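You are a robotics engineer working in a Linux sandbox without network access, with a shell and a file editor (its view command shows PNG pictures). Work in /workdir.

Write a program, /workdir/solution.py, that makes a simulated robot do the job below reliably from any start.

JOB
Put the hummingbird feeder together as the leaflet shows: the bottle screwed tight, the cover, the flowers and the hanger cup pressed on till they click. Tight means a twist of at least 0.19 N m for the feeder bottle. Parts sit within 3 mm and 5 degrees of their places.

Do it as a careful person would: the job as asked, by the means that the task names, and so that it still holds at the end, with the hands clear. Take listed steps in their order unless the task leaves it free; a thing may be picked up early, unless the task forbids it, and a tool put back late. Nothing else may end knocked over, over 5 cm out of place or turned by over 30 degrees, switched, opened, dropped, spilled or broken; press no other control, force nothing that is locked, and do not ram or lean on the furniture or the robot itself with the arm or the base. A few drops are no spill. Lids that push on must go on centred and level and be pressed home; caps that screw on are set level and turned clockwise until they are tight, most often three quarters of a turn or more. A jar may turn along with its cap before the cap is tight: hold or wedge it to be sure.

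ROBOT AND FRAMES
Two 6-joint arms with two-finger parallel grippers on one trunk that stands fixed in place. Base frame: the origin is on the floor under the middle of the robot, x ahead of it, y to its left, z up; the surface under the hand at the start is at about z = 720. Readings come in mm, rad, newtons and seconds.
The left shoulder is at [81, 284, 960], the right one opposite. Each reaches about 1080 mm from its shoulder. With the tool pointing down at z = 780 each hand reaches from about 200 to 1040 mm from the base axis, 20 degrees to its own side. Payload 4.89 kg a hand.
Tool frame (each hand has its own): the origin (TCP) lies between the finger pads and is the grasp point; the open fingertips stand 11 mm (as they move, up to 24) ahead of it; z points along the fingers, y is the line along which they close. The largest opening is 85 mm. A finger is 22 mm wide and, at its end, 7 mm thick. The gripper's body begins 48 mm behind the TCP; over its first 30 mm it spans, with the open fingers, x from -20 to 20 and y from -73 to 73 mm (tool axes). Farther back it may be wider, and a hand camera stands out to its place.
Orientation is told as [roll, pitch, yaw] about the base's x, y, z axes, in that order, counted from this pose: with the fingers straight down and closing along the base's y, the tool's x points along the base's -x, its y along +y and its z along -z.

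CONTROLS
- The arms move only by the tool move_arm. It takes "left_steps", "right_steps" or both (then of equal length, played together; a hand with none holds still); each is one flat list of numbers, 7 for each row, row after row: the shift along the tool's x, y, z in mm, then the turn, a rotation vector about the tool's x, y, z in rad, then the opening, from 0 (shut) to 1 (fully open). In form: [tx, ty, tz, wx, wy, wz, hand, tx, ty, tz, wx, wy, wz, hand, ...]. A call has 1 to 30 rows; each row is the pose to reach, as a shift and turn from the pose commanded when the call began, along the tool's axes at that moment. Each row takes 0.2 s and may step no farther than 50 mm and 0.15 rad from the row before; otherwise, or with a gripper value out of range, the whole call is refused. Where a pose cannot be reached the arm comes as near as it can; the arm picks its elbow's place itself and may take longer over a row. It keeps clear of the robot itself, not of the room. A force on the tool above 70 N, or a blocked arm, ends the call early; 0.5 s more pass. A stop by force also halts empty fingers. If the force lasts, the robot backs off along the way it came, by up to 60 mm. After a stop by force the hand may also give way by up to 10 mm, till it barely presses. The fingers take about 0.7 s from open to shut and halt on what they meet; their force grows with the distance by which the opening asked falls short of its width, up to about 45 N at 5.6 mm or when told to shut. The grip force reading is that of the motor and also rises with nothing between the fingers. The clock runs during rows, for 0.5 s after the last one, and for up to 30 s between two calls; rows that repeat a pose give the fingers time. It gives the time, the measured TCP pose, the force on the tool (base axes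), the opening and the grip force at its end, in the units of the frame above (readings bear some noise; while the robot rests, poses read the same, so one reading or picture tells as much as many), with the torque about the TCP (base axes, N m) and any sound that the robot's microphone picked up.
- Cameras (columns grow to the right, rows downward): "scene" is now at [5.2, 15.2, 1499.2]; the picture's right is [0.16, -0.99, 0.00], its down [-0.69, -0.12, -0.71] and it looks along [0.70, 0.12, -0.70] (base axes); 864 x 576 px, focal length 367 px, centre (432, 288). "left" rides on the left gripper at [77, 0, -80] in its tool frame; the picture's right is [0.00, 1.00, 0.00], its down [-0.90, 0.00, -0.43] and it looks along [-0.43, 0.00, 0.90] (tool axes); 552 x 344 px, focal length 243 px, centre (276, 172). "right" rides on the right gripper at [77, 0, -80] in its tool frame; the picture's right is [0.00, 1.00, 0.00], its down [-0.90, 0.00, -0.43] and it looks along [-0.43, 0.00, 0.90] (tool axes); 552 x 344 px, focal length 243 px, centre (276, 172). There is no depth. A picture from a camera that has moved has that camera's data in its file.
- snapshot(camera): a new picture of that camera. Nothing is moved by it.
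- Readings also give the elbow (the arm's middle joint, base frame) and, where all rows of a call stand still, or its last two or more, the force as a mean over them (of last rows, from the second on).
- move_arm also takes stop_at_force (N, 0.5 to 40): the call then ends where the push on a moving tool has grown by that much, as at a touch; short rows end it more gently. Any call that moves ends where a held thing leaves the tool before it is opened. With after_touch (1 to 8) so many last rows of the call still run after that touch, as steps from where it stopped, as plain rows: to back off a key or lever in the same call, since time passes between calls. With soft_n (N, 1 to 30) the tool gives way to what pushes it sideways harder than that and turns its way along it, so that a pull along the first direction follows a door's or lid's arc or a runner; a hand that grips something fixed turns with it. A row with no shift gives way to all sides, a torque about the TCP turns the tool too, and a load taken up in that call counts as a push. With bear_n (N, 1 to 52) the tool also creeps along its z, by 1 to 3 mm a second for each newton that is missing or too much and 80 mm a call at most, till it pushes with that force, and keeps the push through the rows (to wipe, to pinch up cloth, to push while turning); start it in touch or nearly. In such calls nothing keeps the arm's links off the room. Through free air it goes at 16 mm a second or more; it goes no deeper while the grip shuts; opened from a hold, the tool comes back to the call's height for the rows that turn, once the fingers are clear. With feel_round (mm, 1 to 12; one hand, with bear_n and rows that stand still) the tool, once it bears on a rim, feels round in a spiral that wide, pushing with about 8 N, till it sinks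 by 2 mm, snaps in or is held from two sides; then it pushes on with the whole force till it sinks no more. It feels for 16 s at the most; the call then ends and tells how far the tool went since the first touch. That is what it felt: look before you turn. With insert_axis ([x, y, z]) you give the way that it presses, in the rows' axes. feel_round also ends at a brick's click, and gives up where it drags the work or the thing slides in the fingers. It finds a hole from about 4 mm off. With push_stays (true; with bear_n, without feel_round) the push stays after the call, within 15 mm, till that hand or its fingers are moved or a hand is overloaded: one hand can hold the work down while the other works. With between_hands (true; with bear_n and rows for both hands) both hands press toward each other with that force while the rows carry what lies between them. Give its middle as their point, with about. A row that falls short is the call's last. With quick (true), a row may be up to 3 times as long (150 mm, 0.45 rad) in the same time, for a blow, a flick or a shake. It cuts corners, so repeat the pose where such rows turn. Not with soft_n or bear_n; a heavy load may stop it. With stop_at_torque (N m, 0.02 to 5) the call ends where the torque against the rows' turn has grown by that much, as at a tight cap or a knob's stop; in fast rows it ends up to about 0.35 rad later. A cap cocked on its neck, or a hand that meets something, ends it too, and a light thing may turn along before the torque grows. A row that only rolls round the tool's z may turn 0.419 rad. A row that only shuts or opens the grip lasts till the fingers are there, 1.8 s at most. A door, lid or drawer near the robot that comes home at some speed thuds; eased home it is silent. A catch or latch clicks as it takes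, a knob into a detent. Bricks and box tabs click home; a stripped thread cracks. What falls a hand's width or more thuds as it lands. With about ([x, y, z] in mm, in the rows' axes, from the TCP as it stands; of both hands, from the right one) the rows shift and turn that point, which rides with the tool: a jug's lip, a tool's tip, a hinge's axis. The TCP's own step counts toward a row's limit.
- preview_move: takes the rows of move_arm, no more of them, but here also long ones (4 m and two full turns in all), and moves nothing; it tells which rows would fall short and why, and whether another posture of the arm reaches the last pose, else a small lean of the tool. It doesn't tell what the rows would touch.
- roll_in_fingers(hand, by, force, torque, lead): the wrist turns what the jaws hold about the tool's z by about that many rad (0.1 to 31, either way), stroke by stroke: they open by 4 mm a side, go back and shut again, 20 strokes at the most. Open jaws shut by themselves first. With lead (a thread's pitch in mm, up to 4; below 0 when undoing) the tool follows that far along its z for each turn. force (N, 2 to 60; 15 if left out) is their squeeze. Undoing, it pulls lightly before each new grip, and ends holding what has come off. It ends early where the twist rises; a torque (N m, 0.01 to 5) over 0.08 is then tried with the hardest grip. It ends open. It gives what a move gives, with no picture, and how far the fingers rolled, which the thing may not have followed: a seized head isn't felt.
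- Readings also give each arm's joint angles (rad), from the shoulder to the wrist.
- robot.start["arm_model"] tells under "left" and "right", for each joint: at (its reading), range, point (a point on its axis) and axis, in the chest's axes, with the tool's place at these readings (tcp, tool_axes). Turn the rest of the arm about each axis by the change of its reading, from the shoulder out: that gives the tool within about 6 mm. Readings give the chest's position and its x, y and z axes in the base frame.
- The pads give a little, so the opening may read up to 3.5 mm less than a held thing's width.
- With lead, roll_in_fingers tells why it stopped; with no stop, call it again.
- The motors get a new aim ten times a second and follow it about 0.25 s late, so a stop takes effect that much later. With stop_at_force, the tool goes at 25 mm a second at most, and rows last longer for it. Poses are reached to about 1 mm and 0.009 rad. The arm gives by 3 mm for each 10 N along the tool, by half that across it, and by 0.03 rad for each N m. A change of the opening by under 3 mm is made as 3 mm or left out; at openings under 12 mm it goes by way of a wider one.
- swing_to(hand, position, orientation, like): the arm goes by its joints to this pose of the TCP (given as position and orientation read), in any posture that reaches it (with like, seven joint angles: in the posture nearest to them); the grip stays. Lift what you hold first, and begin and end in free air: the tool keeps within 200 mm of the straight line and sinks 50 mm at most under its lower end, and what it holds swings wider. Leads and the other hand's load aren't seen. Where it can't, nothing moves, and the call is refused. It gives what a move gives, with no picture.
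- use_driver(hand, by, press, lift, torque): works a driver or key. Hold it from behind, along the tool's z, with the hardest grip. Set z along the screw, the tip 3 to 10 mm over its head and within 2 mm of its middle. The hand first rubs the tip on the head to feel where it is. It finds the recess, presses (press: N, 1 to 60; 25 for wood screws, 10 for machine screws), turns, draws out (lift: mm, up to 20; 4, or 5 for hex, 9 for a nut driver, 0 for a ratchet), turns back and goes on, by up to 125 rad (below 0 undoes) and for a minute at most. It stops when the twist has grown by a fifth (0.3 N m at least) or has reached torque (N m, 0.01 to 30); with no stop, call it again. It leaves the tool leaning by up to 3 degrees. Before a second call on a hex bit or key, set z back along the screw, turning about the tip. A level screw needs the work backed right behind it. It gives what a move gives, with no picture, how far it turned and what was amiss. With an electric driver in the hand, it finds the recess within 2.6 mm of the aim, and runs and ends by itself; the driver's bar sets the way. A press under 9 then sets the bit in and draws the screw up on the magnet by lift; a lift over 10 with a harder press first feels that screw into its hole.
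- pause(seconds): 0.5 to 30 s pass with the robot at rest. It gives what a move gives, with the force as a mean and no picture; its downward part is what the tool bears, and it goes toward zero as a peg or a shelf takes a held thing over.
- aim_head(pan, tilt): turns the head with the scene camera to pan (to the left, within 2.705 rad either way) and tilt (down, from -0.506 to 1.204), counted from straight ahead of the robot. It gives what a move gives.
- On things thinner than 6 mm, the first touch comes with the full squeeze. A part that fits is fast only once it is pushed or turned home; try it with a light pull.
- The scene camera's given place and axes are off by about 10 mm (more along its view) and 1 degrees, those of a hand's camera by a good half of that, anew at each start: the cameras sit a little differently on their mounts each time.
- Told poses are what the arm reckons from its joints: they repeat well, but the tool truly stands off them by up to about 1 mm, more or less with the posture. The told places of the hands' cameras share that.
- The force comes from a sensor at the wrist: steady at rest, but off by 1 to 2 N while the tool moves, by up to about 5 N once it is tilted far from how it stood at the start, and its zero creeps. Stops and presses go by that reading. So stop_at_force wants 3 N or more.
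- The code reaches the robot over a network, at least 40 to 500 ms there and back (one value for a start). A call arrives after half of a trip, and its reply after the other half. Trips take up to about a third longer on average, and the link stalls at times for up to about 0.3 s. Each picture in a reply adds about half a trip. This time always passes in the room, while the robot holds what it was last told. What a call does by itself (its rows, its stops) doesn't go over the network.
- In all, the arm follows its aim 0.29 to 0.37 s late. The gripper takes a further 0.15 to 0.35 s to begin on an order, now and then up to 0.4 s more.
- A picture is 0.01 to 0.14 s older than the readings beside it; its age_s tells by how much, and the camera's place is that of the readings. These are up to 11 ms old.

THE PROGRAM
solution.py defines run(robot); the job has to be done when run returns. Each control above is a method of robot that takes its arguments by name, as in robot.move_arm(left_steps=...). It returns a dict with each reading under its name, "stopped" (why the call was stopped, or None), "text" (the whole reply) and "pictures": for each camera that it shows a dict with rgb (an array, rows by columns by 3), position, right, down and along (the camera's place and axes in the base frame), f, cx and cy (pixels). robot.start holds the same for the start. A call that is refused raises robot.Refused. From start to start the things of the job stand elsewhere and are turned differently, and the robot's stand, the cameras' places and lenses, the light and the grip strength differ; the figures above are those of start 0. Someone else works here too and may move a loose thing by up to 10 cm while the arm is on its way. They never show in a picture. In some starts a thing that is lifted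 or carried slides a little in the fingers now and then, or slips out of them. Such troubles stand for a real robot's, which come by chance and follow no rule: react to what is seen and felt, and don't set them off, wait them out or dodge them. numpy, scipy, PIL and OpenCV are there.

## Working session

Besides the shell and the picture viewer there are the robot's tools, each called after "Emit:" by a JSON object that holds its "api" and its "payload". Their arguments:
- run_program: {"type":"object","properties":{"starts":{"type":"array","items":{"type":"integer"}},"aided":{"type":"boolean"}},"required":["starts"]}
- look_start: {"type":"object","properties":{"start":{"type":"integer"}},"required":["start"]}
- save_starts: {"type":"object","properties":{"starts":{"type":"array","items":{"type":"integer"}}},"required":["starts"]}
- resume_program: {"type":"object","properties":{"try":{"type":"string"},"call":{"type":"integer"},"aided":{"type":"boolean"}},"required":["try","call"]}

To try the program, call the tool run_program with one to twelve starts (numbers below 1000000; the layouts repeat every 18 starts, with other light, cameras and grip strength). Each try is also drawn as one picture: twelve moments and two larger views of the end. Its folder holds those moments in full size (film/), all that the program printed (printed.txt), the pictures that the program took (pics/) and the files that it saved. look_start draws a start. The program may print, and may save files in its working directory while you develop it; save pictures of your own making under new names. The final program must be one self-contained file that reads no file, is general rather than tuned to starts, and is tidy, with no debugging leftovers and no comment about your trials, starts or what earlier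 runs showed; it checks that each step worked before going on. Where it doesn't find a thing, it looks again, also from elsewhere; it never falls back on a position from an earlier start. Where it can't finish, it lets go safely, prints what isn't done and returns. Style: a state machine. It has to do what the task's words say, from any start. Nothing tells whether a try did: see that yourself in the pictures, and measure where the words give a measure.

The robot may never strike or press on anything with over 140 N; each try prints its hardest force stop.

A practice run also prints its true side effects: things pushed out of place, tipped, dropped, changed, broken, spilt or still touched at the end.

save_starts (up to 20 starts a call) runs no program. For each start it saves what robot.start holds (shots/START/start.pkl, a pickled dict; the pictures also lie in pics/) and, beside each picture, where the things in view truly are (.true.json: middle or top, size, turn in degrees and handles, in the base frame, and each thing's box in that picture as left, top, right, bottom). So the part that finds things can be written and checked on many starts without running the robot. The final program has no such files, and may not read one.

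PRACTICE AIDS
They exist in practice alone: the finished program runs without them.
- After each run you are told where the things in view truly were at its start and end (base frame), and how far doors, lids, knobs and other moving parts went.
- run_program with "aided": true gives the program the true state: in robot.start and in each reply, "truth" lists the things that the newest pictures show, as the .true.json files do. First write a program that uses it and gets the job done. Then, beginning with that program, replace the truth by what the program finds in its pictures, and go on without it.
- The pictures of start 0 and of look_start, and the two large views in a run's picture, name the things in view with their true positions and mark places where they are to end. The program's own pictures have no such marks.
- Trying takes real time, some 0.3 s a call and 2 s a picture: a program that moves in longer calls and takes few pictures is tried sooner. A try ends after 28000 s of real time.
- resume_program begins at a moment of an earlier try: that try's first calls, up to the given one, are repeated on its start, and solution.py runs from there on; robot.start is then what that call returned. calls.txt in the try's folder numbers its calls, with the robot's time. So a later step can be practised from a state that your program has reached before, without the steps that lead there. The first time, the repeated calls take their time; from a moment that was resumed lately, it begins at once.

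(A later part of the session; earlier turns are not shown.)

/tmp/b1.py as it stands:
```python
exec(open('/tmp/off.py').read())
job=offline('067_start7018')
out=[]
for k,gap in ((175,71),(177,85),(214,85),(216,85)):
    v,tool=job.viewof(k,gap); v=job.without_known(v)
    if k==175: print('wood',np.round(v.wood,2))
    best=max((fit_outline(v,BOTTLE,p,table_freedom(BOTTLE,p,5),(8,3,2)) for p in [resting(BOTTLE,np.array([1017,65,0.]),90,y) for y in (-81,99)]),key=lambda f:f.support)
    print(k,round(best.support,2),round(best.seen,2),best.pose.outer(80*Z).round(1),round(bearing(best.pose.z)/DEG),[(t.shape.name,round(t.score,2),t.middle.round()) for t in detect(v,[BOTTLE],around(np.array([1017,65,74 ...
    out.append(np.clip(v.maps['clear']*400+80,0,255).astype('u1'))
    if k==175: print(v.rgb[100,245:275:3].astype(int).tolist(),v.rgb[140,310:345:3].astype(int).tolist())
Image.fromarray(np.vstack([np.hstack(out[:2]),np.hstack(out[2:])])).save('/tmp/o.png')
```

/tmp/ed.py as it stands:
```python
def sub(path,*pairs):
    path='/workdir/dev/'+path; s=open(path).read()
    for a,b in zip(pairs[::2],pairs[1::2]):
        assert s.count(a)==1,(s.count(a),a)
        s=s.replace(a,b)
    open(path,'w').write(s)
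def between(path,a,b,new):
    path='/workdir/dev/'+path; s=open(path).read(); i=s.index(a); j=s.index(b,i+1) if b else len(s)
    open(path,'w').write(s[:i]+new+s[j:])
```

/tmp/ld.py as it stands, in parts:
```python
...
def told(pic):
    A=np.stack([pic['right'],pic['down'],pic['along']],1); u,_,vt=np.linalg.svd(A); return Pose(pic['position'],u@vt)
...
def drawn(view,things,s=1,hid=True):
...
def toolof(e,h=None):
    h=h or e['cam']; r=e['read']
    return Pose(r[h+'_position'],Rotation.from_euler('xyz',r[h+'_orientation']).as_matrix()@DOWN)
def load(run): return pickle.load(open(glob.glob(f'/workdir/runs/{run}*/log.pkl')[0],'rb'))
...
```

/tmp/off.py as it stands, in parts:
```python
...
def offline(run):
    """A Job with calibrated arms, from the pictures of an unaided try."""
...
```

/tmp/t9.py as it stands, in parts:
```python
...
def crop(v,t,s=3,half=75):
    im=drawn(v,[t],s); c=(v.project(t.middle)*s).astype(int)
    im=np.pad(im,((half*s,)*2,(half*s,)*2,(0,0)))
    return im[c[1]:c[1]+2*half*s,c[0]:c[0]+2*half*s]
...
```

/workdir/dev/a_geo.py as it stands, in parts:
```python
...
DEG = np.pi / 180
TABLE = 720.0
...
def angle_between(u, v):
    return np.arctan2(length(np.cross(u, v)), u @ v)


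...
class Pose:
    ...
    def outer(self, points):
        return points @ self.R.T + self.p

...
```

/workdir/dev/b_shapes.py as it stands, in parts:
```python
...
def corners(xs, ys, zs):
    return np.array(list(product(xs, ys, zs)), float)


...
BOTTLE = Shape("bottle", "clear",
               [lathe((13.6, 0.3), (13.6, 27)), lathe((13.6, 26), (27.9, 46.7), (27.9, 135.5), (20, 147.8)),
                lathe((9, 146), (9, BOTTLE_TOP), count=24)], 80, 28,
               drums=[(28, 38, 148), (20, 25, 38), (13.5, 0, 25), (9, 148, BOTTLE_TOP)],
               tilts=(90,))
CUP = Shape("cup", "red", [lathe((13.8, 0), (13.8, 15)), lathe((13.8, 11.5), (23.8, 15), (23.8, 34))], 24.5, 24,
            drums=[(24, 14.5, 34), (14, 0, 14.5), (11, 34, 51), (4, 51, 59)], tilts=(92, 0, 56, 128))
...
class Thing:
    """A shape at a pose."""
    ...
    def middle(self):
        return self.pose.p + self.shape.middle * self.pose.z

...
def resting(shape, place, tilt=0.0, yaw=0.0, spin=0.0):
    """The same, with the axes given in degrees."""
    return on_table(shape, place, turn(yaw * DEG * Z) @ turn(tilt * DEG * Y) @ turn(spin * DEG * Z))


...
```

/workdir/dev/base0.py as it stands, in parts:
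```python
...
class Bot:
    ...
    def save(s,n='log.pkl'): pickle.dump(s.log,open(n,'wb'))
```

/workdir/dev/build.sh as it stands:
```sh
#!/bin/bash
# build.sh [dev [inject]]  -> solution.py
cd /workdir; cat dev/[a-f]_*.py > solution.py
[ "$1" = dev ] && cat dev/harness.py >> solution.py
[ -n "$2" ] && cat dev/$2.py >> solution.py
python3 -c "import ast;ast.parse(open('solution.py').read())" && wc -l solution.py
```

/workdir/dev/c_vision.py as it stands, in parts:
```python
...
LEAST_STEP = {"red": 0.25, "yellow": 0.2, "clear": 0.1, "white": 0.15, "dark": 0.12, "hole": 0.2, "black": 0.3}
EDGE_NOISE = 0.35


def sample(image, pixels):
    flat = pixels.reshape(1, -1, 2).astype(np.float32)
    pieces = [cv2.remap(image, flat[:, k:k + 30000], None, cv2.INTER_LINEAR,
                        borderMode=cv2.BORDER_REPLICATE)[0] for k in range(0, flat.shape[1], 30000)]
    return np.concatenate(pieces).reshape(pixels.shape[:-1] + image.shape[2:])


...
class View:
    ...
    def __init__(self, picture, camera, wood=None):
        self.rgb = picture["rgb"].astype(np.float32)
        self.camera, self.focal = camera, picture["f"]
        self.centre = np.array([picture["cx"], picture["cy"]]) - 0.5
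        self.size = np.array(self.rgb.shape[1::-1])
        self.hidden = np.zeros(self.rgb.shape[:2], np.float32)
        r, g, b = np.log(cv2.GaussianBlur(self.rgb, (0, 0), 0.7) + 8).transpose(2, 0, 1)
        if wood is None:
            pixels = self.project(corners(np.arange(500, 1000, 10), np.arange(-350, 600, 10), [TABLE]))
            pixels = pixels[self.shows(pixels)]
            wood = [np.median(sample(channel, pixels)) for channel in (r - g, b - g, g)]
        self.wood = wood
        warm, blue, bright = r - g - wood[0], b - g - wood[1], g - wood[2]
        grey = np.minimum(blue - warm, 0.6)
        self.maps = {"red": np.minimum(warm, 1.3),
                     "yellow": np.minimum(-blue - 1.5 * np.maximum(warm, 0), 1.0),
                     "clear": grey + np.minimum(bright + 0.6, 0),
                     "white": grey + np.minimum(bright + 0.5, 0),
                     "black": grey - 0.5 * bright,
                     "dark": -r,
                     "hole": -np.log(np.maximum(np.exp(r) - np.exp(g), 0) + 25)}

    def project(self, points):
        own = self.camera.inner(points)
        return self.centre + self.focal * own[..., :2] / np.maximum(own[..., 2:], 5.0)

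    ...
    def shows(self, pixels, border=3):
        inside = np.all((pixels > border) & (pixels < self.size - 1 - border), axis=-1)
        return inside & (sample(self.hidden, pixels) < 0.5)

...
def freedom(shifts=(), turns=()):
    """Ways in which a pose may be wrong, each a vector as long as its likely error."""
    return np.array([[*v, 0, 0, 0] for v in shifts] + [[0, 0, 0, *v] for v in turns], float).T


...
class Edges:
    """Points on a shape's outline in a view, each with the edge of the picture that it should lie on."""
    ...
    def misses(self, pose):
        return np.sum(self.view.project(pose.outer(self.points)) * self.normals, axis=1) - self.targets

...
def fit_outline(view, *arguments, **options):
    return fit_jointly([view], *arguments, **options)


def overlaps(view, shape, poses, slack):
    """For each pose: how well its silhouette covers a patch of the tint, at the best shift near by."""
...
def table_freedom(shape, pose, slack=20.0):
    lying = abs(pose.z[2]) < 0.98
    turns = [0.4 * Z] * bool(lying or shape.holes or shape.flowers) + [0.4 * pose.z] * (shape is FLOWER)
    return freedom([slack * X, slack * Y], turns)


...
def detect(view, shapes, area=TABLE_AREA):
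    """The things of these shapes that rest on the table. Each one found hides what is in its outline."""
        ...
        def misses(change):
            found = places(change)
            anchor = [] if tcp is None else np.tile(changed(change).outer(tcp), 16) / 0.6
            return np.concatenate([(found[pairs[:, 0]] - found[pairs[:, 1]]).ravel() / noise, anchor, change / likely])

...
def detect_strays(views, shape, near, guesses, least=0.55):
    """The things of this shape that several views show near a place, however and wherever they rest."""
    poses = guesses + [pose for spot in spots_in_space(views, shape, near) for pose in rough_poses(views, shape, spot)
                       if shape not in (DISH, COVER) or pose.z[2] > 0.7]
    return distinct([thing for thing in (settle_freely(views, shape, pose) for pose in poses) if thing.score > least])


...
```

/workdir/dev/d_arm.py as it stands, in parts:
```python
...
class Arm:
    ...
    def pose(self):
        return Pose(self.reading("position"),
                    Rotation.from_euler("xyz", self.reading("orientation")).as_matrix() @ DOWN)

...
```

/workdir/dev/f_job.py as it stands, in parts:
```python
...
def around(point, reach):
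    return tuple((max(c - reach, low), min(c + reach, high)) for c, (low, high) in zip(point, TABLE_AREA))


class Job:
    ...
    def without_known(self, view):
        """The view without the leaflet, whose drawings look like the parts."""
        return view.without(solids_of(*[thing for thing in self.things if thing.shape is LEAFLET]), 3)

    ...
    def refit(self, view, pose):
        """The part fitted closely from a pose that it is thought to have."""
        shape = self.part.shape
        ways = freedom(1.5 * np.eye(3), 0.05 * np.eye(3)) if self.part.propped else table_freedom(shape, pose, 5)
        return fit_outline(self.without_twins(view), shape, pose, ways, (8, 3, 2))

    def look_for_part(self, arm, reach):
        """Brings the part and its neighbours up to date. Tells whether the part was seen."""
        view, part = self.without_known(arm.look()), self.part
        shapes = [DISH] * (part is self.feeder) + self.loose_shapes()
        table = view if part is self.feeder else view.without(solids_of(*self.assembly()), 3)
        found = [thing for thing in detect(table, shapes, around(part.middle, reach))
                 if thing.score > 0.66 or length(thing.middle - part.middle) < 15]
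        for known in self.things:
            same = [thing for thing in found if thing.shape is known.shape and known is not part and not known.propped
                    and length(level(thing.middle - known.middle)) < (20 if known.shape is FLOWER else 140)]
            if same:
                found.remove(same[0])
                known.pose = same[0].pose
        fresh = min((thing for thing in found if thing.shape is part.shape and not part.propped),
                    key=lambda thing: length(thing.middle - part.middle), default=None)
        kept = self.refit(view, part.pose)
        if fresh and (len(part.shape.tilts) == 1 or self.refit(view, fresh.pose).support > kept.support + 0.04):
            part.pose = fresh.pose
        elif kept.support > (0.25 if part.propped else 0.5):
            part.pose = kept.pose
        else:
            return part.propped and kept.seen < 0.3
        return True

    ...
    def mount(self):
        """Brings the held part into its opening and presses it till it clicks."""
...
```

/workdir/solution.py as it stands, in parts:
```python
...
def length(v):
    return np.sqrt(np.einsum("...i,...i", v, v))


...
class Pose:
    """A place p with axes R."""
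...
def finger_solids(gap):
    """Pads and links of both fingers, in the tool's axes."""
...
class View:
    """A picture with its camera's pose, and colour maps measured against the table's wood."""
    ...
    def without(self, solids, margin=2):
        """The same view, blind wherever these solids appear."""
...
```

View /tmp/o.png

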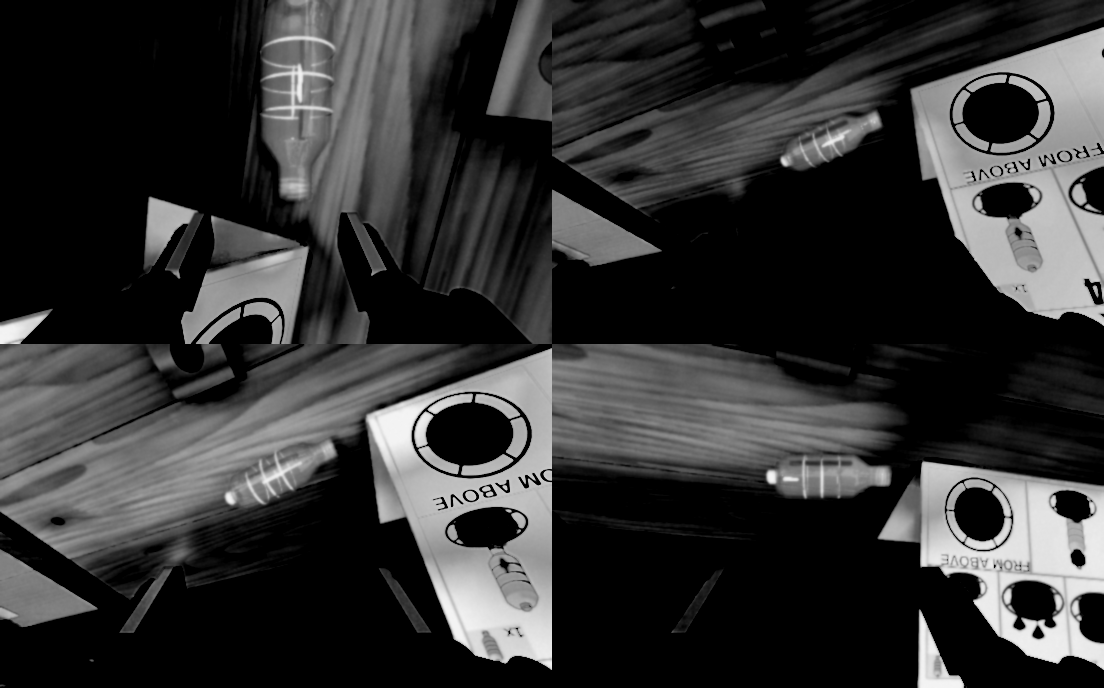

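```bash
cd /workdir; python3 - <<'EOF'
import glob,os,numpy as np
from PIL import Image
rows=[]
for d in sorted(glob.glob('/workdir/runs/0[2-6]*_start*')):
    for h in ('left','right'):
        F=[f for f in sorted(glob.glob(f'{d}/pics/*_{h}.png')) if not os.path.basename(f).startswith('000')][:5]
        if len(F)<5: continue
        c=[(np.array(Image.open(f).convert('RGB'))[:200]>248).mean(axis=(0,1)) for f in F]
        rows.append((round(float(np.mean(c,0)[0]),2),round(float(np.mean(c,0)[1]),2),os.path.basename(d),h,os.path.exists(d+'/log.pkl')))
rows.sort(reverse=True); seen=set()
print(len(rows),np.percentile([r[0] for r in rows],[50,75,90,95]))
for r in rows[:40]:
    k=(r[2].split('start')[1],r[3])
    if k not in seen: seen.add(k); print(r)
EOF
```

```text
360 [0.   0.   0.01 0.02]
(0.76, 0.33, '067_start7018', 'left', False)
(0.4, 0.01, '021_start12', 'right', True)
(0.2, 0.0, '044_start3021', 'right', True)
(0.11, 0.0, '056_start4010', 'right', False)
(0.07, 0.0, '066_start7005', 'right', False)
(0.07, 0.0, '056_start4012', 'right', False)
(0.07, 0.0, '054_start3032', 'left', True)
(0.06, 0.0, '066_start7005', 'left', False)
(0.04, 0.0, '054_start3032', 'right', True)
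(0.04, 0.0, '029_start2005', 'left', True)
(0.03, 0.0, '065_start6037', 'right', True)
(0.03, 0.0, '053_start3022', 'left', True)
(0.03, 0.0, '028_start1003', 'right', False)
(0.03, 0.0, '022_start50', 'left', True)
(0.02, 0.0, '067_start7024', 'right', False)
(0.02, 0.0, '060_start4014', 'left', True)
(0.02, 0.0, '044_start3021', 'left', True)
(0.02, 0.0, '030_start3009', 'left', True)
(0.02, 0.0, '024_start37', 'right', True)
(0.01, 0.0, '066_start7003', 'right', False)
(0.01, 0.0, '065_start6037', 'left', True)
(0.01, 0.0, '065_start6019', 'left', True)
(0.01, 0.0, '060_start4013', 'right', True)
(0.01, 0.0, '060_start4013', 'left', True)
(0.01, 0.0, '056_start4009', 'right', False)
(0.01, 0.0, '055_start3031', 'left', True)
(0.01, 0.0, '030_start3017', 'right', True)
(0.01, 0.0, '030_start3009', 'right', True)
(0.01, 0.0, '029_start2012', 'right', True)
(0.01, 0.0, '028_start1006', 'left', False)
(0.01, 0.0, '028_start1002', 'right', False)
(0.01, 0.0, '027_start69', 'right', True)
(0.01, 0.0, '026_start61', 'right', True)
(0.01, 0.0, '025_start45', 'right', True)
(0.0, 0.01, '053_start3028', 'right', True)
(0.0, 0.0, '067_start7026', 'right', False)
(0.0, 0.0, '067_start7026', 'left', False)
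```

```bash
cd /workdir && cat > /tmp/e5.py <<'EOF'
exec(open('/tmp/ed.py').read())
sub('c_vision.py',
'''        if wood is None:
            pixels = self.project(corners(np.arange(500, 1000, 10), np.arange(-350, 600, 10), [TABLE]))
            pixels = pixels[self.shows(pixels)]
            wood = [np.median(sample(channel, pixels)) for channel in (r - g, b - g, g)]
        self.wood = wood
        warm, blue, bright = r - g - wood[0], b - g - wood[1], g - wood[2]
        grey = np.minimum(blue - warm, 0.6)
''','''        if wood is None:
            pixels = self.project(corners(np.arange(500, 1000, 10), np.arange(-350, 600, 10), [TABLE]))
            pixels = pixels[self.shows(pixels)]
            reds = sample(r, pixels)
            unburnt = pixels[reds <= max(BURNT, np.percentile(reds, 15))]
            wood = [np.median(sample(r - g, unburnt)), np.median(sample(b - g, unburnt)), np.median(sample(g, pixels))]
        self.wood = wood
        warm, blue, bright = r - g - wood[0], b - g - wood[1], g - wood[2]
        grey = np.minimum(blue - warm, 0.6)
        # Overexposed wood looks greyer than it is: a burnt-out channel may be as high as in wood.
        surely_grey = np.minimum(np.where((g > BURNT) & (b < BURNT), np.minimum(blue, 0), blue)
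                                 - np.where(r > BURNT, np.maximum(warm, 0), warm), 0.6)
''',
'''"clear": grey + np.minimum(bright + 0.6, 0),''','''"clear": surely_grey + np.minimum(bright + 0.6, 0),''',
'''EDGE_NOISE = 0.35
''','''EDGE_NOISE = 0.35
BURNT = np.log(246 + 8)
''')
EOF
python3 /tmp/e5.py; python3 /tmp/b1.py
```

```text
wood [ 0.33 -0.35  5.54]
175 0.4 0.82 [1016.8   63.8  748. ] -81 []
[[254, 220, 132], [253, 224, 133], [252, 206, 121], [255, 229, 144], [255, 221, 138], [255, 206, 136], [220, 185, 134], [222, 194, 146], [226, 199, 152], [227, 201, 155]] [[251, 231, 185], [235, 213, 167], [235, 211, 165], [235, 212, 164], [245, 220, 168], [255, 233, 172], [254, 241, 170], [254, 253, 178], [253, 253, 168], [254, 254, 175], [255, 255, 181], [255, 255, 185]]
177 0.79 1.0 [1017.9   64.5  748. ] -80 [('bottle', np.float64(0.78), array([1018.,   65.,  748.]))]
214 0.43 1.0 [1016.4   65.   748. ] -81 []
216 0.75 1.0 [1018.1   65.3  748. ] -80 [('bottle', np.float64(0.67), array([1018.,   65.,  748.]))]
```

View /tmp/o.png

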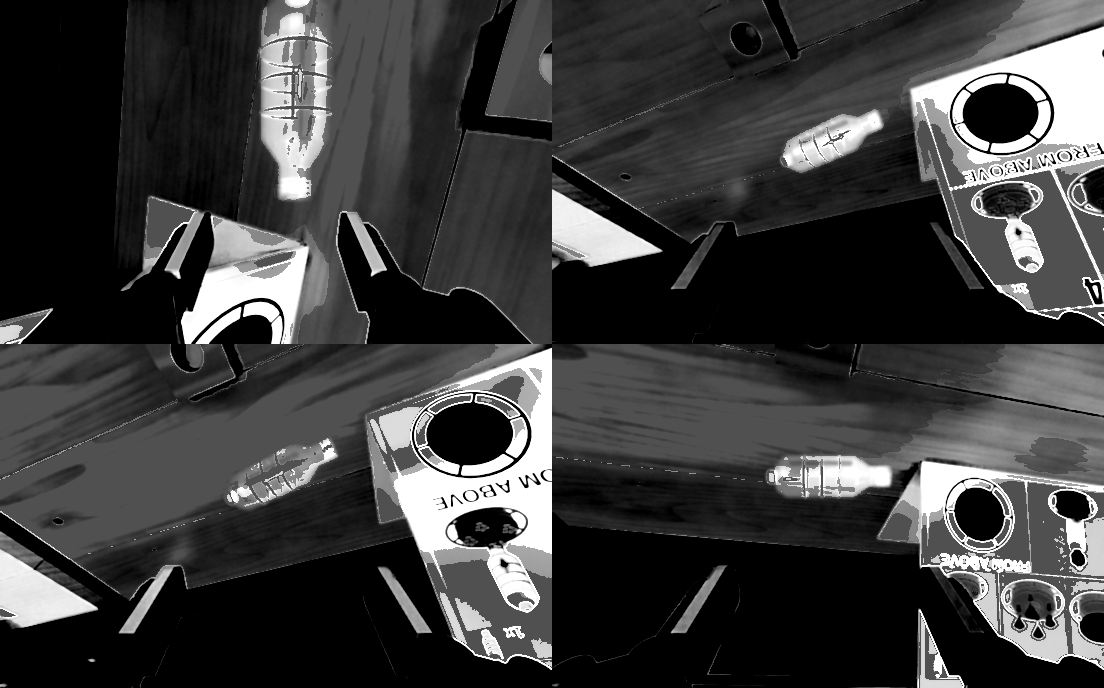

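```bash
cd /workdir && cat > /tmp/b2.py <<'EOF'
exec(open('/tmp/off.py').read())
job=offline('067_start7018')
print([ (a.mount.p.round(1),np.round(a.wood,2)) for a in job.arms])
v,tool=job.viewof(175,71); v=job.without_known(v)
p=resting(BOTTLE,np.array([1017,65,0.]),90,-81)
f=fit_outline(v,BOTTLE,p,table_freedom(BOTTLE,p,5),(8,3,2))
g=fit_outline(v,BOTTLE,p,freedom(5*np.eye(3),.1*np.eye(3)),(8,3,2)); print(f.support,g.support,g.pose.outer(80*Z).round(1),angle_between(g.pose.z,Z)/DEG)
E=Edges(v,BOTTLE,f.pose,2,False); print(E.visible,len(E.points),np.percentile(E.misses(f.pose),[10,30,50,70,90]).round(1))
a=drawn(v,[Thing(BOTTLE,f.pose)],3)[0:660,690:1110]
k=[k for k,h in job.nums if h=='left' and k][0]; v0,_=job.viewof(k)
pixels=v0.project(corners(np.arange(500,1000,10),np.arange(-350,600,10),[TABLE])); pixels=pixels[v0.shows(pixels)]
c=sample(v0.rgb,pixels); l=np.log(c+8); print(len(c),np.percentile(c[:,0],[5,10,15,20,30]))
for lo,hi in((0,200),(200,230),(230,246),(246,256)):
    m=(c[:,0]>=lo)&(c[:,0]<hi); print(lo,m.sum(),np.median(l[m,0]-l[m,1]).round(2),np.median(l[m,2]-l[m,1]).round(2))
b=np.zeros((660,552,3),'u1'); b[:344]=v0.rgb
Image.fromarray(np.hstack([a,b])).save('/tmp/o.png')
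EOF
python3 /tmp/b2.py
```

```text
[(array([ 77.2,   0.3, -79.6]), array([ 0.33, -0.35,  5.54], dtype=float32)), (array([ 77.5,  -0.2, -76.7]), array([ 0.27, -0.43,  4.83], dtype=float32))]
0.4007815546573484 0.5278555254664689 [1022.2   66.8  737.3] 90.8490330358195
156 102 [-1.3 -0.   0.6  0.8  1. ]
3308 [211.6625     245.22460938 251.02011719 252.5390625  253.90527344]
0 144 0.47 -0.45
200 74 0.55 -0.4
230 123 0.48 -0.38
246 2967 0.01 -0.38
```

View /tmp/o.png

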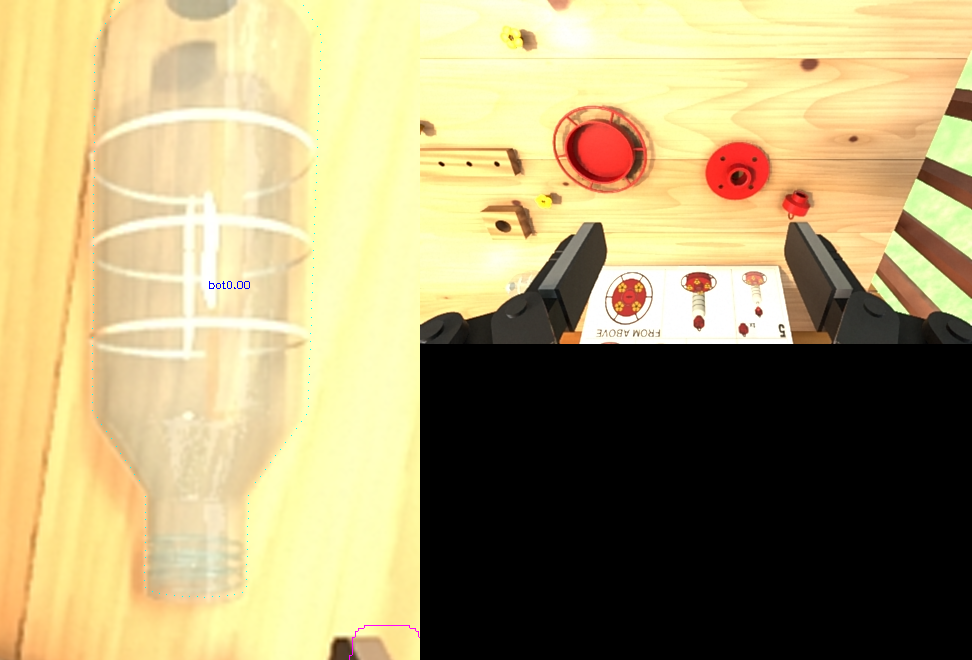

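```bash
cd /workdir && python3 - <<'EOF'
import json,glob,os
F=sorted(glob.glob('/workdir/runs/067_start7023/pics/*.json'))
for f in F[60:]:
    d=json.load(open(f)); 
    if d['position'][2]<1075: print(f.split('/')[-1][:-5],[round(x) for x in d['position']],end=' | ')
EOF
```

```text
243_right [488, -227, 940] | 244_right [488, -227, 940] | 247_right [652, -189, 931] | 249_right [529, -56, 886] | 259_right [475, 17, 1061] | 265_right [475, 18, 1061] | 317_right [476, 18, 1062] | 321_left [577, 175, 908] | 325_left [578, 176, 831] | 329_left [578, 176, 909] | 337_left [644, 269, 938] | 342_left [675, 262, 860] | 346_left [645, 269, 937] | 347_left [645, 269, 937] | 383_left [470, 283, 1032] | 385_left [575, 71, 1029] | 388_left [782, 165, 1030] | 391_left [680, 389, 1030] | 393_left [696, 264, 938] | 397_left [665, 265, 860] | 435_left [527, 304, 1031] | 437_left [650, 101, 1029] | 439_left [849, 210, 1030] | 442_left [730, 426, 1031] | 445_left [704, 309, 922] | 479_left [505, 310, 1032] | 481_left [630, 108, 1030] | 483_left [827, 217, 1030] | 486_left [708, 434, 1031] | 488_left [696, 315, 922] | 523_left [506, 308, 1030] | 525_left [630, 107, 1031] | 527_left [828, 216, 1030] | 530_left [708, 432, 1030] | 532_left [616, 271, 924] | 536_left [610, 271, 846] | 540_left [616, 270, 924] | 541_left [616, 270, 924] | 546_left [481, 59, 1044] | 
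```

```bash
cd /workdir && python3 - <<'EOF'
import glob
from PIL import Image,ImageDraw
ns=[445,447,481,488,490,532]
o=Image.new('RGB',(3*400,2*300))
for k,n in enumerate(ns):
    f=glob.glob(f'/workdir/runs/067_start7023/pics/{n:03d}_*.png')
    if not f: print('none',n); continue
    i=Image.open(f[0]).convert('RGB').crop((136,0,416,210)).resize((400,300)); ImageDraw.Draw(i).text((4,4),str(n),fill=(0,255,255)); o.paste(i,(400*(k%3),300*(k//3)))
o.save('/tmp/o.png')
EOF
ls runs/067_start7023/pics | grep "^4[4-9].*png" | tr '\n' ' '
```

```text
442_left.png 445_left.png 447_left.png 450_scene.png 453_left.png 455_left.png 457_left.png 460_left.png 462_left.png 466_right.png 468_right.png 470_right.png 474_right.png 476_right.png 479_left.png 481_left.png 483_left.png 486_left.png 488_left.png 490_left.png 494_scene.png 497_left.png 499_left.png 
```

View /tmp/o.png

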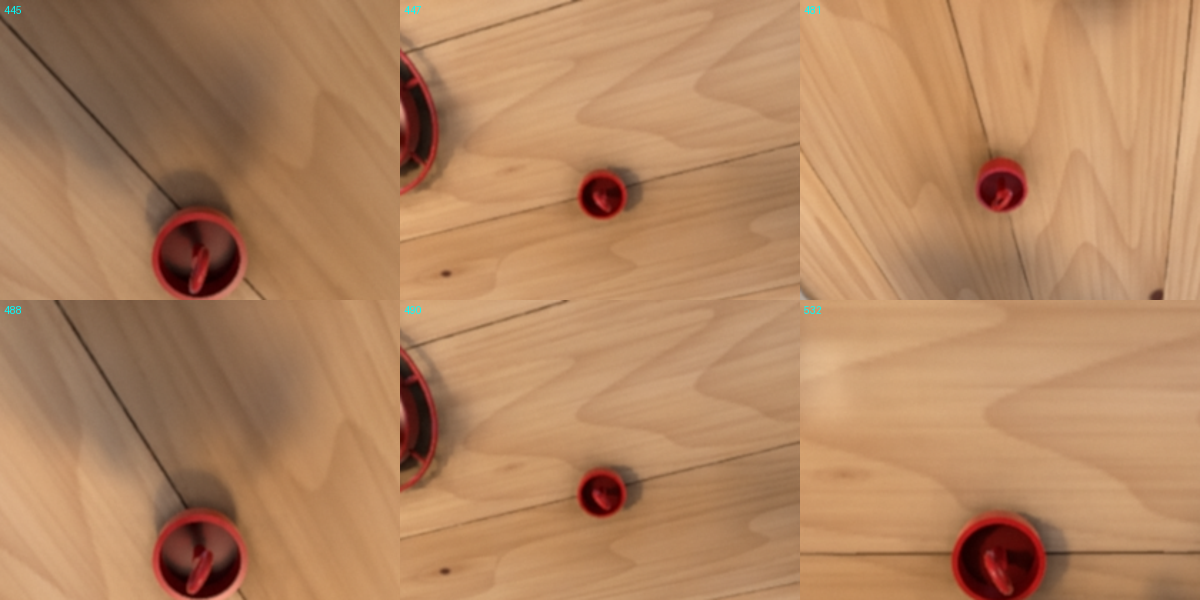

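Emit:
{"api": "save_starts", "payload": {"starts": [7023]}}

```text
shots/7023: start.pkl, pics/000_scene.true.json, pics/000_right.true.json, pics/000_left.true.json
```

```bash
cd /workdir && cat > /tmp/b3.py <<'EOF'
exec(open('/tmp/off.py').read())
job=offline('067_start7023')
near=np.array([683,262,744.])
vs=[job.without_known(job.viewof(k)[0]) for k in (435,437,439,442)]
S=detect_strays(vs,CUP,np.array([700,280,745.]),[])
print('stray',[(t.middle.round(1),round(t.tilt/DEG),round(t.score,2),t.propped) for t in S]); near=S[0].middle
for k in (445,447,488,490,532):
    v,tool=job.viewof(k,68); v=job.without_known(v)
    D=detect(v,[CUP],around(near,130)); p=resting(CUP,near)
    f=fit_outline(v,CUP,p,table_freedom(CUP,p,5),(8,3,2)); g=fit_outline(v,CUP,S[0].pose,table_freedom(CUP,S[0].pose,5),(8,3,2))
    print(k,[(t.middle.round(1),round(t.tilt/DEG),round(t.score,2)) for t in D],'upright',round(f.support,2),round(f.seen,2),f.pose.outer(24.5*Z).round(1),'kept',round(g.support,2))
EOF
python3 /tmp/b3.py | sed 's/np.float64//g; s/array//g'; sed -n '/^def table_freedom/,/^def with_hole_yaw/p' dev/c_vision.py | head -14; sed -n '/^def detect(/,/^def /p' dev/c_vision.py; grep -n "^def " dev/c_vision.py | sed -n 12,30p
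```

```text
stray []
def table_freedom(shape, pose, slack=20.0):
    lying = abs(pose.z[2]) < 0.98
    turns = [0.4 * Z] * bool(lying or shape.holes or shape.flowers) + [0.4 * pose.z] * (shape is FLOWER)
    return freedom([slack * X, slack * Y], turns)


def with_hole_yaw(view, shape, pose):
def detect(view, shapes, area=TABLE_AREA):
    """The things of these shapes that rest on the table. Each one found hides what is in its outline."""
    found = []
    for shape in shapes:
        finder = detect_block if shape.tint == "dark" else detect_feeder if shape.rings else detect_part
        things = [thing for thing in finder(view, shape, area)
                  if all(low - 40 < c < high + 40 for c, (low, high) in zip(thing.middle, area))]
        things = distinct(things)[:shape.count]
        if things and shape is not FLOWER:
            view = view.without(solids_of(*things), 1)
        found += things
    return found


def distinct(things):
260:def table_freedom(shape, pose, slack=20.0):
266:def with_hole_yaw(view, shape, pose):
281:def with_spoke_yaw(view, pose):
292:def with_details(view, shape, pose, slack=20.0):
298:def detect_feeder(view, shape, area):
317:def detect_part(view, shape, area):
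340:def settle(view, shape, pose):
353:def edge_contrast(view, shape, pose):
362:def detect_block(view, shape, area):
387:def detect(view, shapes, area=TABLE_AREA):
401:def distinct(things):
409:def pads_place(pictures, mount, wood):
418:def fit_mount(mount, shots, tcp):
454:def best_rival(views, rivals):
464:def agreed(views, sightings, hints):
483:def spots_in_space(views, shape, near):
501:def rough_poses(views, shape, spot):
512:def settle_freely(views, shape, pose):
536:def askew_on(dish):Traceback (most recent call last):
  File "/tmp/b3.py", line 6, in <module>
    print('stray',[(t.middle.round(1),round(t.tilt/DEG),round(t.score,2),t.propped) for t in S]); near=S[0].middle
                                                                                                       ~^^^
IndexError: list index out of range
```

```bash
cd /workdir && sed -n 317,351p dev/c_vision.py; cat > /tmp/b3.py <<'EOF'
exec(open('/tmp/off.py').read())
job=offline('067_start7023')
v=job.viewof(447)[0]; near=detect(v,[CUP],around(np.array([700,280,0.]),80))[0].middle
for k in (435,437,439,442,445,447,488,490,532):
    v,tool=job.viewof(k,68 if k in(445,488,532) else 85); v=job.without_known(v)
    D=detect(v,[CUP],around(near,60)); p=resting(CUP,near)
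    f=fit_outline(v,CUP,p,table_freedom(CUP,p,5),(8,3,2))
    print(k,[(t.middle.round(1).tolist(),round(t.tilt/DEG),round(float(t.score),2)) for t in D],'upright',round(f.support,2),round(f.seen,2),f.pose.outer(24.5*Z).round(1),round(overlaps(v,CUP,[f.pose],0)[0][0],2))
    if k==445: m=v.maps['red']; c=v.project(near).astype(int); print(np.round(v.wood,2),m[c[1],c[0]-40:c[0]+41:4].round(1))
EOF
python3 /tmp/b3.py
```

```text
def detect_part(view, shape, area):
    """A part is found as a patch of its tint, on which each way of lying is then tried."""
    step = shape.radius / 4
    mask = cv2.GaussianBlur(view.mask(shape.tint), (0, 0), 1.0)
    top, shown, places = top_view(view, mask, TABLE + min(shape.middle, shape.radius), step, area)
    top *= shown
    response = cv2.GaussianBlur(top, (0, 0), 2.5) - 0.8 * cv2.GaussianBlur(top, (0, 0), 7)
    things = []
    for index in peaks(response, 0.15, 7, shape.count + 4):
        poses = [resting(shape, places[index], tilt, yaw, spin) for tilt in shape.tilts
                 for yaw, spin in (product(shape.yaws, shape.spins[::2]) if tilt % 180 else product([0], shape.spins))]
        matches = sorted(overlaps(view, shape, poses, 1.5 * shape.radius), key=lambda match: -match[0])
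        if matches[0][0] < 0.45:
            continue
        tried, rivals = [], []
        for share, pose in matches:
            if share > matches[0][0] - 0.2 and len(tried) < 7 and all(pose.z @ z < 0.9 for z in tried):
                tried.append(pose.z)
                rivals.append(settle(view, shape, pose))
        things.append(max(rivals, key=lambda thing: thing.score))
    return [thing for thing in things if thing.score > (0.5 if shape is LEAFLET else 0.6)]


def settle(view, shape, pose):
    """A resting thing fitted from a rough pose, and scored."""
    fit = fit_outline(view, shape, pose, table_freedom(shape, pose))
    if shape is FLOWER:
        poses = [Pose(fit.pose.p, fit.pose.R @ turn(spin * DEG * Z)) for spin in shape.spins]
        pose = max(overlaps(view, shape, poses, 3), key=lambda match: match[0])[1]
        fit = fit_outline(view, shape, pose, table_freedom(shape, pose), (3, 2))
    if fit.seen < 0.55 or fit.support < 0.3:
        return Thing(shape, fit.pose)
    pose = with_details(view, shape, fit.pose).pose if shape.holes else fit.pose
    return Thing(shape, pose, (overlaps(view, shape, [pose], 0)[0][0] + fit.support) / 2)

435 [([669.5, 272.2, 745.0], 128, 0.81)] upright 0.75 1.0 [669.9 271.9 744.5] 0.86
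437 [([669.1, 270.5, 745.0], 128, 0.79)] upright 0.59 1.0 [669.7 270.8 744.5] 0.85
439 [([670.4, 269.2, 745.5], 56, 0.8)] upright 0.65 1.0 [669.6 270.7 744.5] 0.85
442 [] upright 0.36 1.0 [669.8 270.5 744.5] 0.2
445 [] upright 0.62 1.0 [668.9 270.  744.5] 0.5
[ 0.26 -0.3   4.97] [-0.   0.   0.6  1.2  0.5  0.5  0.5  0.4  0.4  1.1  1.1  1.1  0.3  0.2
  0.2  0.2  0.5  0.6  0.3  0.1  0.1]
447 [([670.1, 268.7, 745.5], 56, 0.77)] upright 0.56 1.0 [671.1 272.6 744.5] 0.85
488 [] upright 0.52 1.0 [669.1 270.4 744.5] 0.46
490 [([670.4, 268.4, 745.5], 56, 0.76)] upright 0.54 1.0 [671.6 272.3 744.5] 0.85
532 [([670.0, 271.1, 744.5], 0, 0.79)] upright 0.66 1.0 [670.  271.1 744.5] 0.89
```

```bash
cd /workdir && cat > /tmp/e6.py <<'EOF'
exec(open('/tmp/ed.py').read())
sub('f_job.py',
'''        kept = self.refit(view, part.pose)
''','''        kept, faint = self.refit(view, part.pose), part.propped or (part.shape is BOTTLE and self.setbacks > 0)
''',
'''(0.25 if part.propped else 0.5)''','''(0.25 if faint else 0.5)''')
EOF
python3 /tmp/e6.py; cat > /tmp/cmp.py <<'EOF'
import os; os.environ['OMP_NUM_THREADS']='1'
exec(open('/tmp/ld.py').read())
old={}; exec(open('/workdir/versions/v12/solution.py').read(),old) if False else None
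import types,sys
m=types.ModuleType('oldsol'); sys.modules['oldsol']=m; exec(open('/workdir/versions/v12/solution.py').read(),m.__dict__)
def one(d):
    L=pickle.load(open(d+'/log.pkl','rb')); out=[]
    for gain in (1.0,1.35,1.7):
      woods={}
      for i,e in enumerate(L):
        if e['cam']=='scene': continue
        pic=dict(e['pic'],rgb=np.clip(e['pic']['rgb']*gain,0,255))
        if e['cam'] not in woods: woods[e['cam']]=(m.View(pic,told(pic)).wood,View(pic,told(pic)).wood)
        B=[n for n in e['notes'] if n[0]=='bottle']
        if B and 'camera' in e and e['tag'] in('approach','lift','mount'):
            pose=Pose(B[0][1],B[0][2]); r=[]
            for V,w in zip((m.View,View),woods[e['cam']]):
                v=V(pic,Pose(*e['camera']),w).without([toolof(e).outer(s) for s in finger_solids(e['read'][e['cam']+'_finger_gap'])],3)
                f=fit_outline(v,BOTTLE,pose,table_freedom(BOTTLE,pose,5),(8,3,2)); r+=[f.support,overlaps(v,BOTTLE,[f.pose],0)[0][0],length(f.pose.p-pose.p)]
            out.append((gain,e['tag']=='approach',*r))
    return out
import multiprocessing as mp
with mp.Pool(2) as P: R=np.array(sum(P.map(one,[d for p in('021','044','053','065','030') for d in sorted(glob.glob(f'/workdir/runs/{p}_*'))]),[]))
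for g in (1.0,1.35,1.7):
  for a in (1,0):
    r=R[(R[:,0]==g)&(R[:,1]==a)]; f=lambda c:np.percentile(c,[2,10,50]).round(2)
    print(g,'lying' if a else 'held',len(r),'support old',f(r[:,2]),'new',f(r[:,5]),'overlap old',f(r[:,3]),'new',f(r[:,6]),'shift95',np.percentile(r[:,4],95).round(1),np.percentile(r[:,7],95).round(1))
EOF
python3 /tmp/cmp.py
```

```text
1.0 lying 77 support old [0.45 0.52 0.7 ] new [0.45 0.52 0.7 ] overlap old [0.76 0.8  0.89] new [0.76 0.8  0.89] shift95 1.7 1.7
1.0 held 135 support old [0.43 0.53 0.64] new [0.43 0.53 0.64] overlap old [0.33 0.68 0.89] new [0.33 0.68 0.89] shift95 0.2 0.2
1.35 lying 77 support old [0.36 0.44 0.66] new [0.35 0.5  0.68] overlap old [0.56 0.7  0.87] new [0.43 0.74 0.88] shift95 1.9 2.0
1.35 held 135 support old [0.34 0.43 0.61] new [0.44 0.52 0.64] overlap old [0.32 0.59 0.87] new [0.32 0.7  0.88] shift95 0.4 0.6
1.7 lying 77 support old [0.11 0.22 0.49] new [0.15 0.2  0.51] overlap old [0.   0.12 0.69] new [0.01 0.16 0.64] shift95 3.6 3.7
1.7 held 135 support old [0.14 0.22 0.46] new [0.16 0.25 0.53] overlap old [0.05 0.15 0.67] new [0.06 0.3  0.7 ] shift95 1.8 2.3
```

```bash
cd /workdir && mkdir -p versions/v13 && cp dev/[a-f]_*.py versions/v13/ && dev/build.sh dev
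```

```text
2256 solution.py
```

Emit:
{"api": "run_program", "payload": {"starts": [7018,12,3021], "aided": true}}

```text
start 7018: the program ran to its end; ended at 834 s after 335 calls; force stops 0; side effects: none; picture: runs/070_start7018/film.png
truly, at the start (base frame, mm): feeder dish middle [704.0, 251.0, 733.0], turned 96.0 degrees; feeder cover middle [747.0, 497.0, 736.0], turned -91.0 degrees; feeder flower middle [802.0, 126.0, 732.0], turned -92.0 degrees; feeder flower middle [888.0, 182.0, 732.0], turned -15.0 degrees; feeder flower middle [660.0, -60.0, 732.0], turned 146.0 degrees; feeder flower middle [525.0, 154.0, 732.0], turned -144.0 degrees; feeder bottle middle [1017.0, 65.0, 748.0], turned 9.0 degrees; hanger cup middle [814.0, 612.0, 744.0], turned -13.0 degrees; flower block middle [725.0, -15.0, 729.0], turned -90.0 degrees
truly, at the end (base frame, mm): feeder dish middle [706.0, 250.0, 733.0], turned 92.0 degrees; feeder cover middle [706.0, 250.0, 756.0], turned -88.0 degrees; feeder flower middle [677.0, 278.0, 754.0], turned -98.0 degrees; feeder flower middle [735.0, 280.0, 754.0], turned 18.0 degrees; feeder flower middle [678.0, 220.0, 754.0], turned 176.0 degrees; feeder flower middle [736.0, 222.0, 754.0], turned -157.0 degrees; feeder bottle middle [706.0, 250.0, 831.0], turned 60.0 degrees; hanger cup middle [706.0, 250.0, 931.0], turned -90.0 degrees
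the cover is pressed home
the flower is pressed home
the flower is pressed home
the flower is pressed home
the flower is pressed home
approach: the bottle does not show as it did
the bottle is in the collar
the bottle took 3.0 turns and 0.39 N m; it stands +0.6 mm off its seat
the cup is pressed home
the feeder is put together

start 12: the program ran to its end; ended at 1265 s after 475 calls; force stops 0; side effects: none; picture: runs/070_start12/film.png
truly, at the start (base frame, mm): feeder dish middle [877.0, 156.0, 733.0], turned 88.0 degrees; feeder cover middle [937.0, 390.0, 736.0], turned -160.0 degrees; feeder flower middle [697.0, -173.0, 732.0], turned -27.0 degrees; feeder flower middle [672.0, -66.0, 732.0], turned -105.0 degrees; feeder flower middle [884.0, -206.0, 732.0], turned 124.0 degrees; feeder flower middle [855.0, -97.0, 732.0], turned -151.0 degrees; feeder bottle middle [1054.0, -129.0, 748.0], turned 5.0 degrees; hanger cup middle [840.0, 550.0, 744.0], turned -150.0 degrees; flower block middle [775.0, -65.0, 729.0], turned -90.0 degrees
truly, at the end (base frame, mm): feeder dish middle [643.0, 98.0, 733.0], turned 101.0 degrees; feeder cover middle [643.0, 98.0, 756.0], turned -169.0 degrees; feeder flower middle [609.0, 121.0, 754.0], turned 121.0 degrees; feeder flower middle [666.0, 132.0, 754.0], turned -113.0 degrees; feeder flower middle [620.0, 64.0, 754.0], turned 166.0 degrees; feeder flower middle [677.0, 75.0, 754.0], turned 161.0 degrees; feeder bottle middle [643.0, 98.0, 831.0], turned -138.0 degrees; hanger cup middle [643.0, 98.0, 931.0], turned 55.0 degrees
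the cover is pressed home
lift: the flower has slipped out of the fingers
the flower is pressed home
the flower is pressed home
the flower is pressed home
the flower is pressed home
the bottle is in the collar
the bottle took 3.0 turns and 0.35 N m; it stands +1.7 mm off its seat
lift: the cup has slipped out of the fingers
mount: the cup has slipped out of the fingers
the cup is pressed home
the feeder is put together

start 3021: the program ran to its end; ended at 666 s after 288 calls; force stops 0; side effects: none; picture: runs/070_start3021/film.png
truly, at the start (base frame, mm): feeder dish middle [881.0, 47.0, 733.0], turned 101.0 degrees; feeder cover middle [889.0, 296.0, 736.0], turned 143.0 degrees; feeder flower middle [876.0, -302.0, 732.0], turned -132.0 degrees; feeder flower middle [560.0, -274.0, 732.0], turned -75.0 degrees; feeder flower middle [667.0, 0.0, 732.0], turned 170.0 degrees; feeder flower middle [760.0, -262.0, 732.0], turned -90.0 degrees; feeder bottle middle [871.0, -188.0, 748.0], turned 101.0 degrees; hanger cup middle [541.0, 284.0, 744.0], turned 95.0 degrees; flower block middle [725.0, -165.0, 729.0], turned -90.0 degrees; bottle block middle [860.0, -120.0, 732.0], turned -90.0 degrees
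truly, at the end (base frame, mm): feeder dish middle [660.0, 138.0, 733.0], turned 98.0 degrees; feeder cover middle [660.0, 138.0, 756.0], turned 129.0 degrees; feeder flower middle [665.0, 179.0, 754.0], turned -53.0 degrees; feeder flower middle [620.0, 143.0, 754.0], turned -68.0 degrees; feeder flower middle [656.0, 98.0, 754.0], turned -155.0 degrees; feeder flower middle [701.0, 134.0, 754.0], turned -69.0 degrees; feeder bottle middle [660.0, 138.0, 831.0], turned -100.0 degrees; hanger cup middle [660.0, 138.0, 931.0], turned -90.0 degrees
the cover is pressed home
the flower is pressed home
the flower is pressed home
the flower is pressed home
the flower is pressed home
the bottle is in the collar
the bottle took 3.0 turns and 0.34 N m; it stands +1.2 mm off its seat
the cup is pressed home
the feeder is put together
```

```bash
cd /workdir && dev/build.sh && cp dev/[a-f]_*.py solution.py versions/v13/ && md5sum solution.py && awk 'length>120{print FILENAME": "FNR}' solution.py; diff versions/v12/solution.py solution.py
```

```text
2165 solution.py
76418b196ec68f1f17f48a5c8ef3dca6  solution.py
256a257
> BURNT = np.log(246 + 8)
284c285,287
<             wood = [np.median(sample(channel, pixels)) for channel in (r - g, b - g, g)]
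---
>             reds = sample(r, pixels)
>             unburnt = pixels[reds <= max(BURNT, np.percentile(reds, 15))]
>             wood = [np.median(sample(r - g, unburnt)), np.median(sample(b - g, unburnt)), np.median(sample(g, pixels))]
287a291,293
>         # Overexposed wood looks greyer than it is: a burnt-out channel may be as high as in wood.
>         surely_grey = np.minimum(np.where((g > BURNT) & (b < BURNT), np.minimum(blue, 0), blue)
>                                  - np.where(r > BURNT, np.maximum(warm, 0), warm), 0.6)
290c296
<                      "clear": grey + np.minimum(bright + 0.6, 0),
---
>                      "clear": surely_grey + np.minimum(bright + 0.6, 0),
1647c1653
<         kept = self.refit(view, part.pose)
---
>         kept, faint = self.refit(view, part.pose), part.propped or (part.shape is BOTTLE and self.setbacks > 0)
1650c1656
<         elif kept.support > (0.25 if part.propped else 0.5):
---
>         elif kept.support > (0.25 if faint else 0.5):
```

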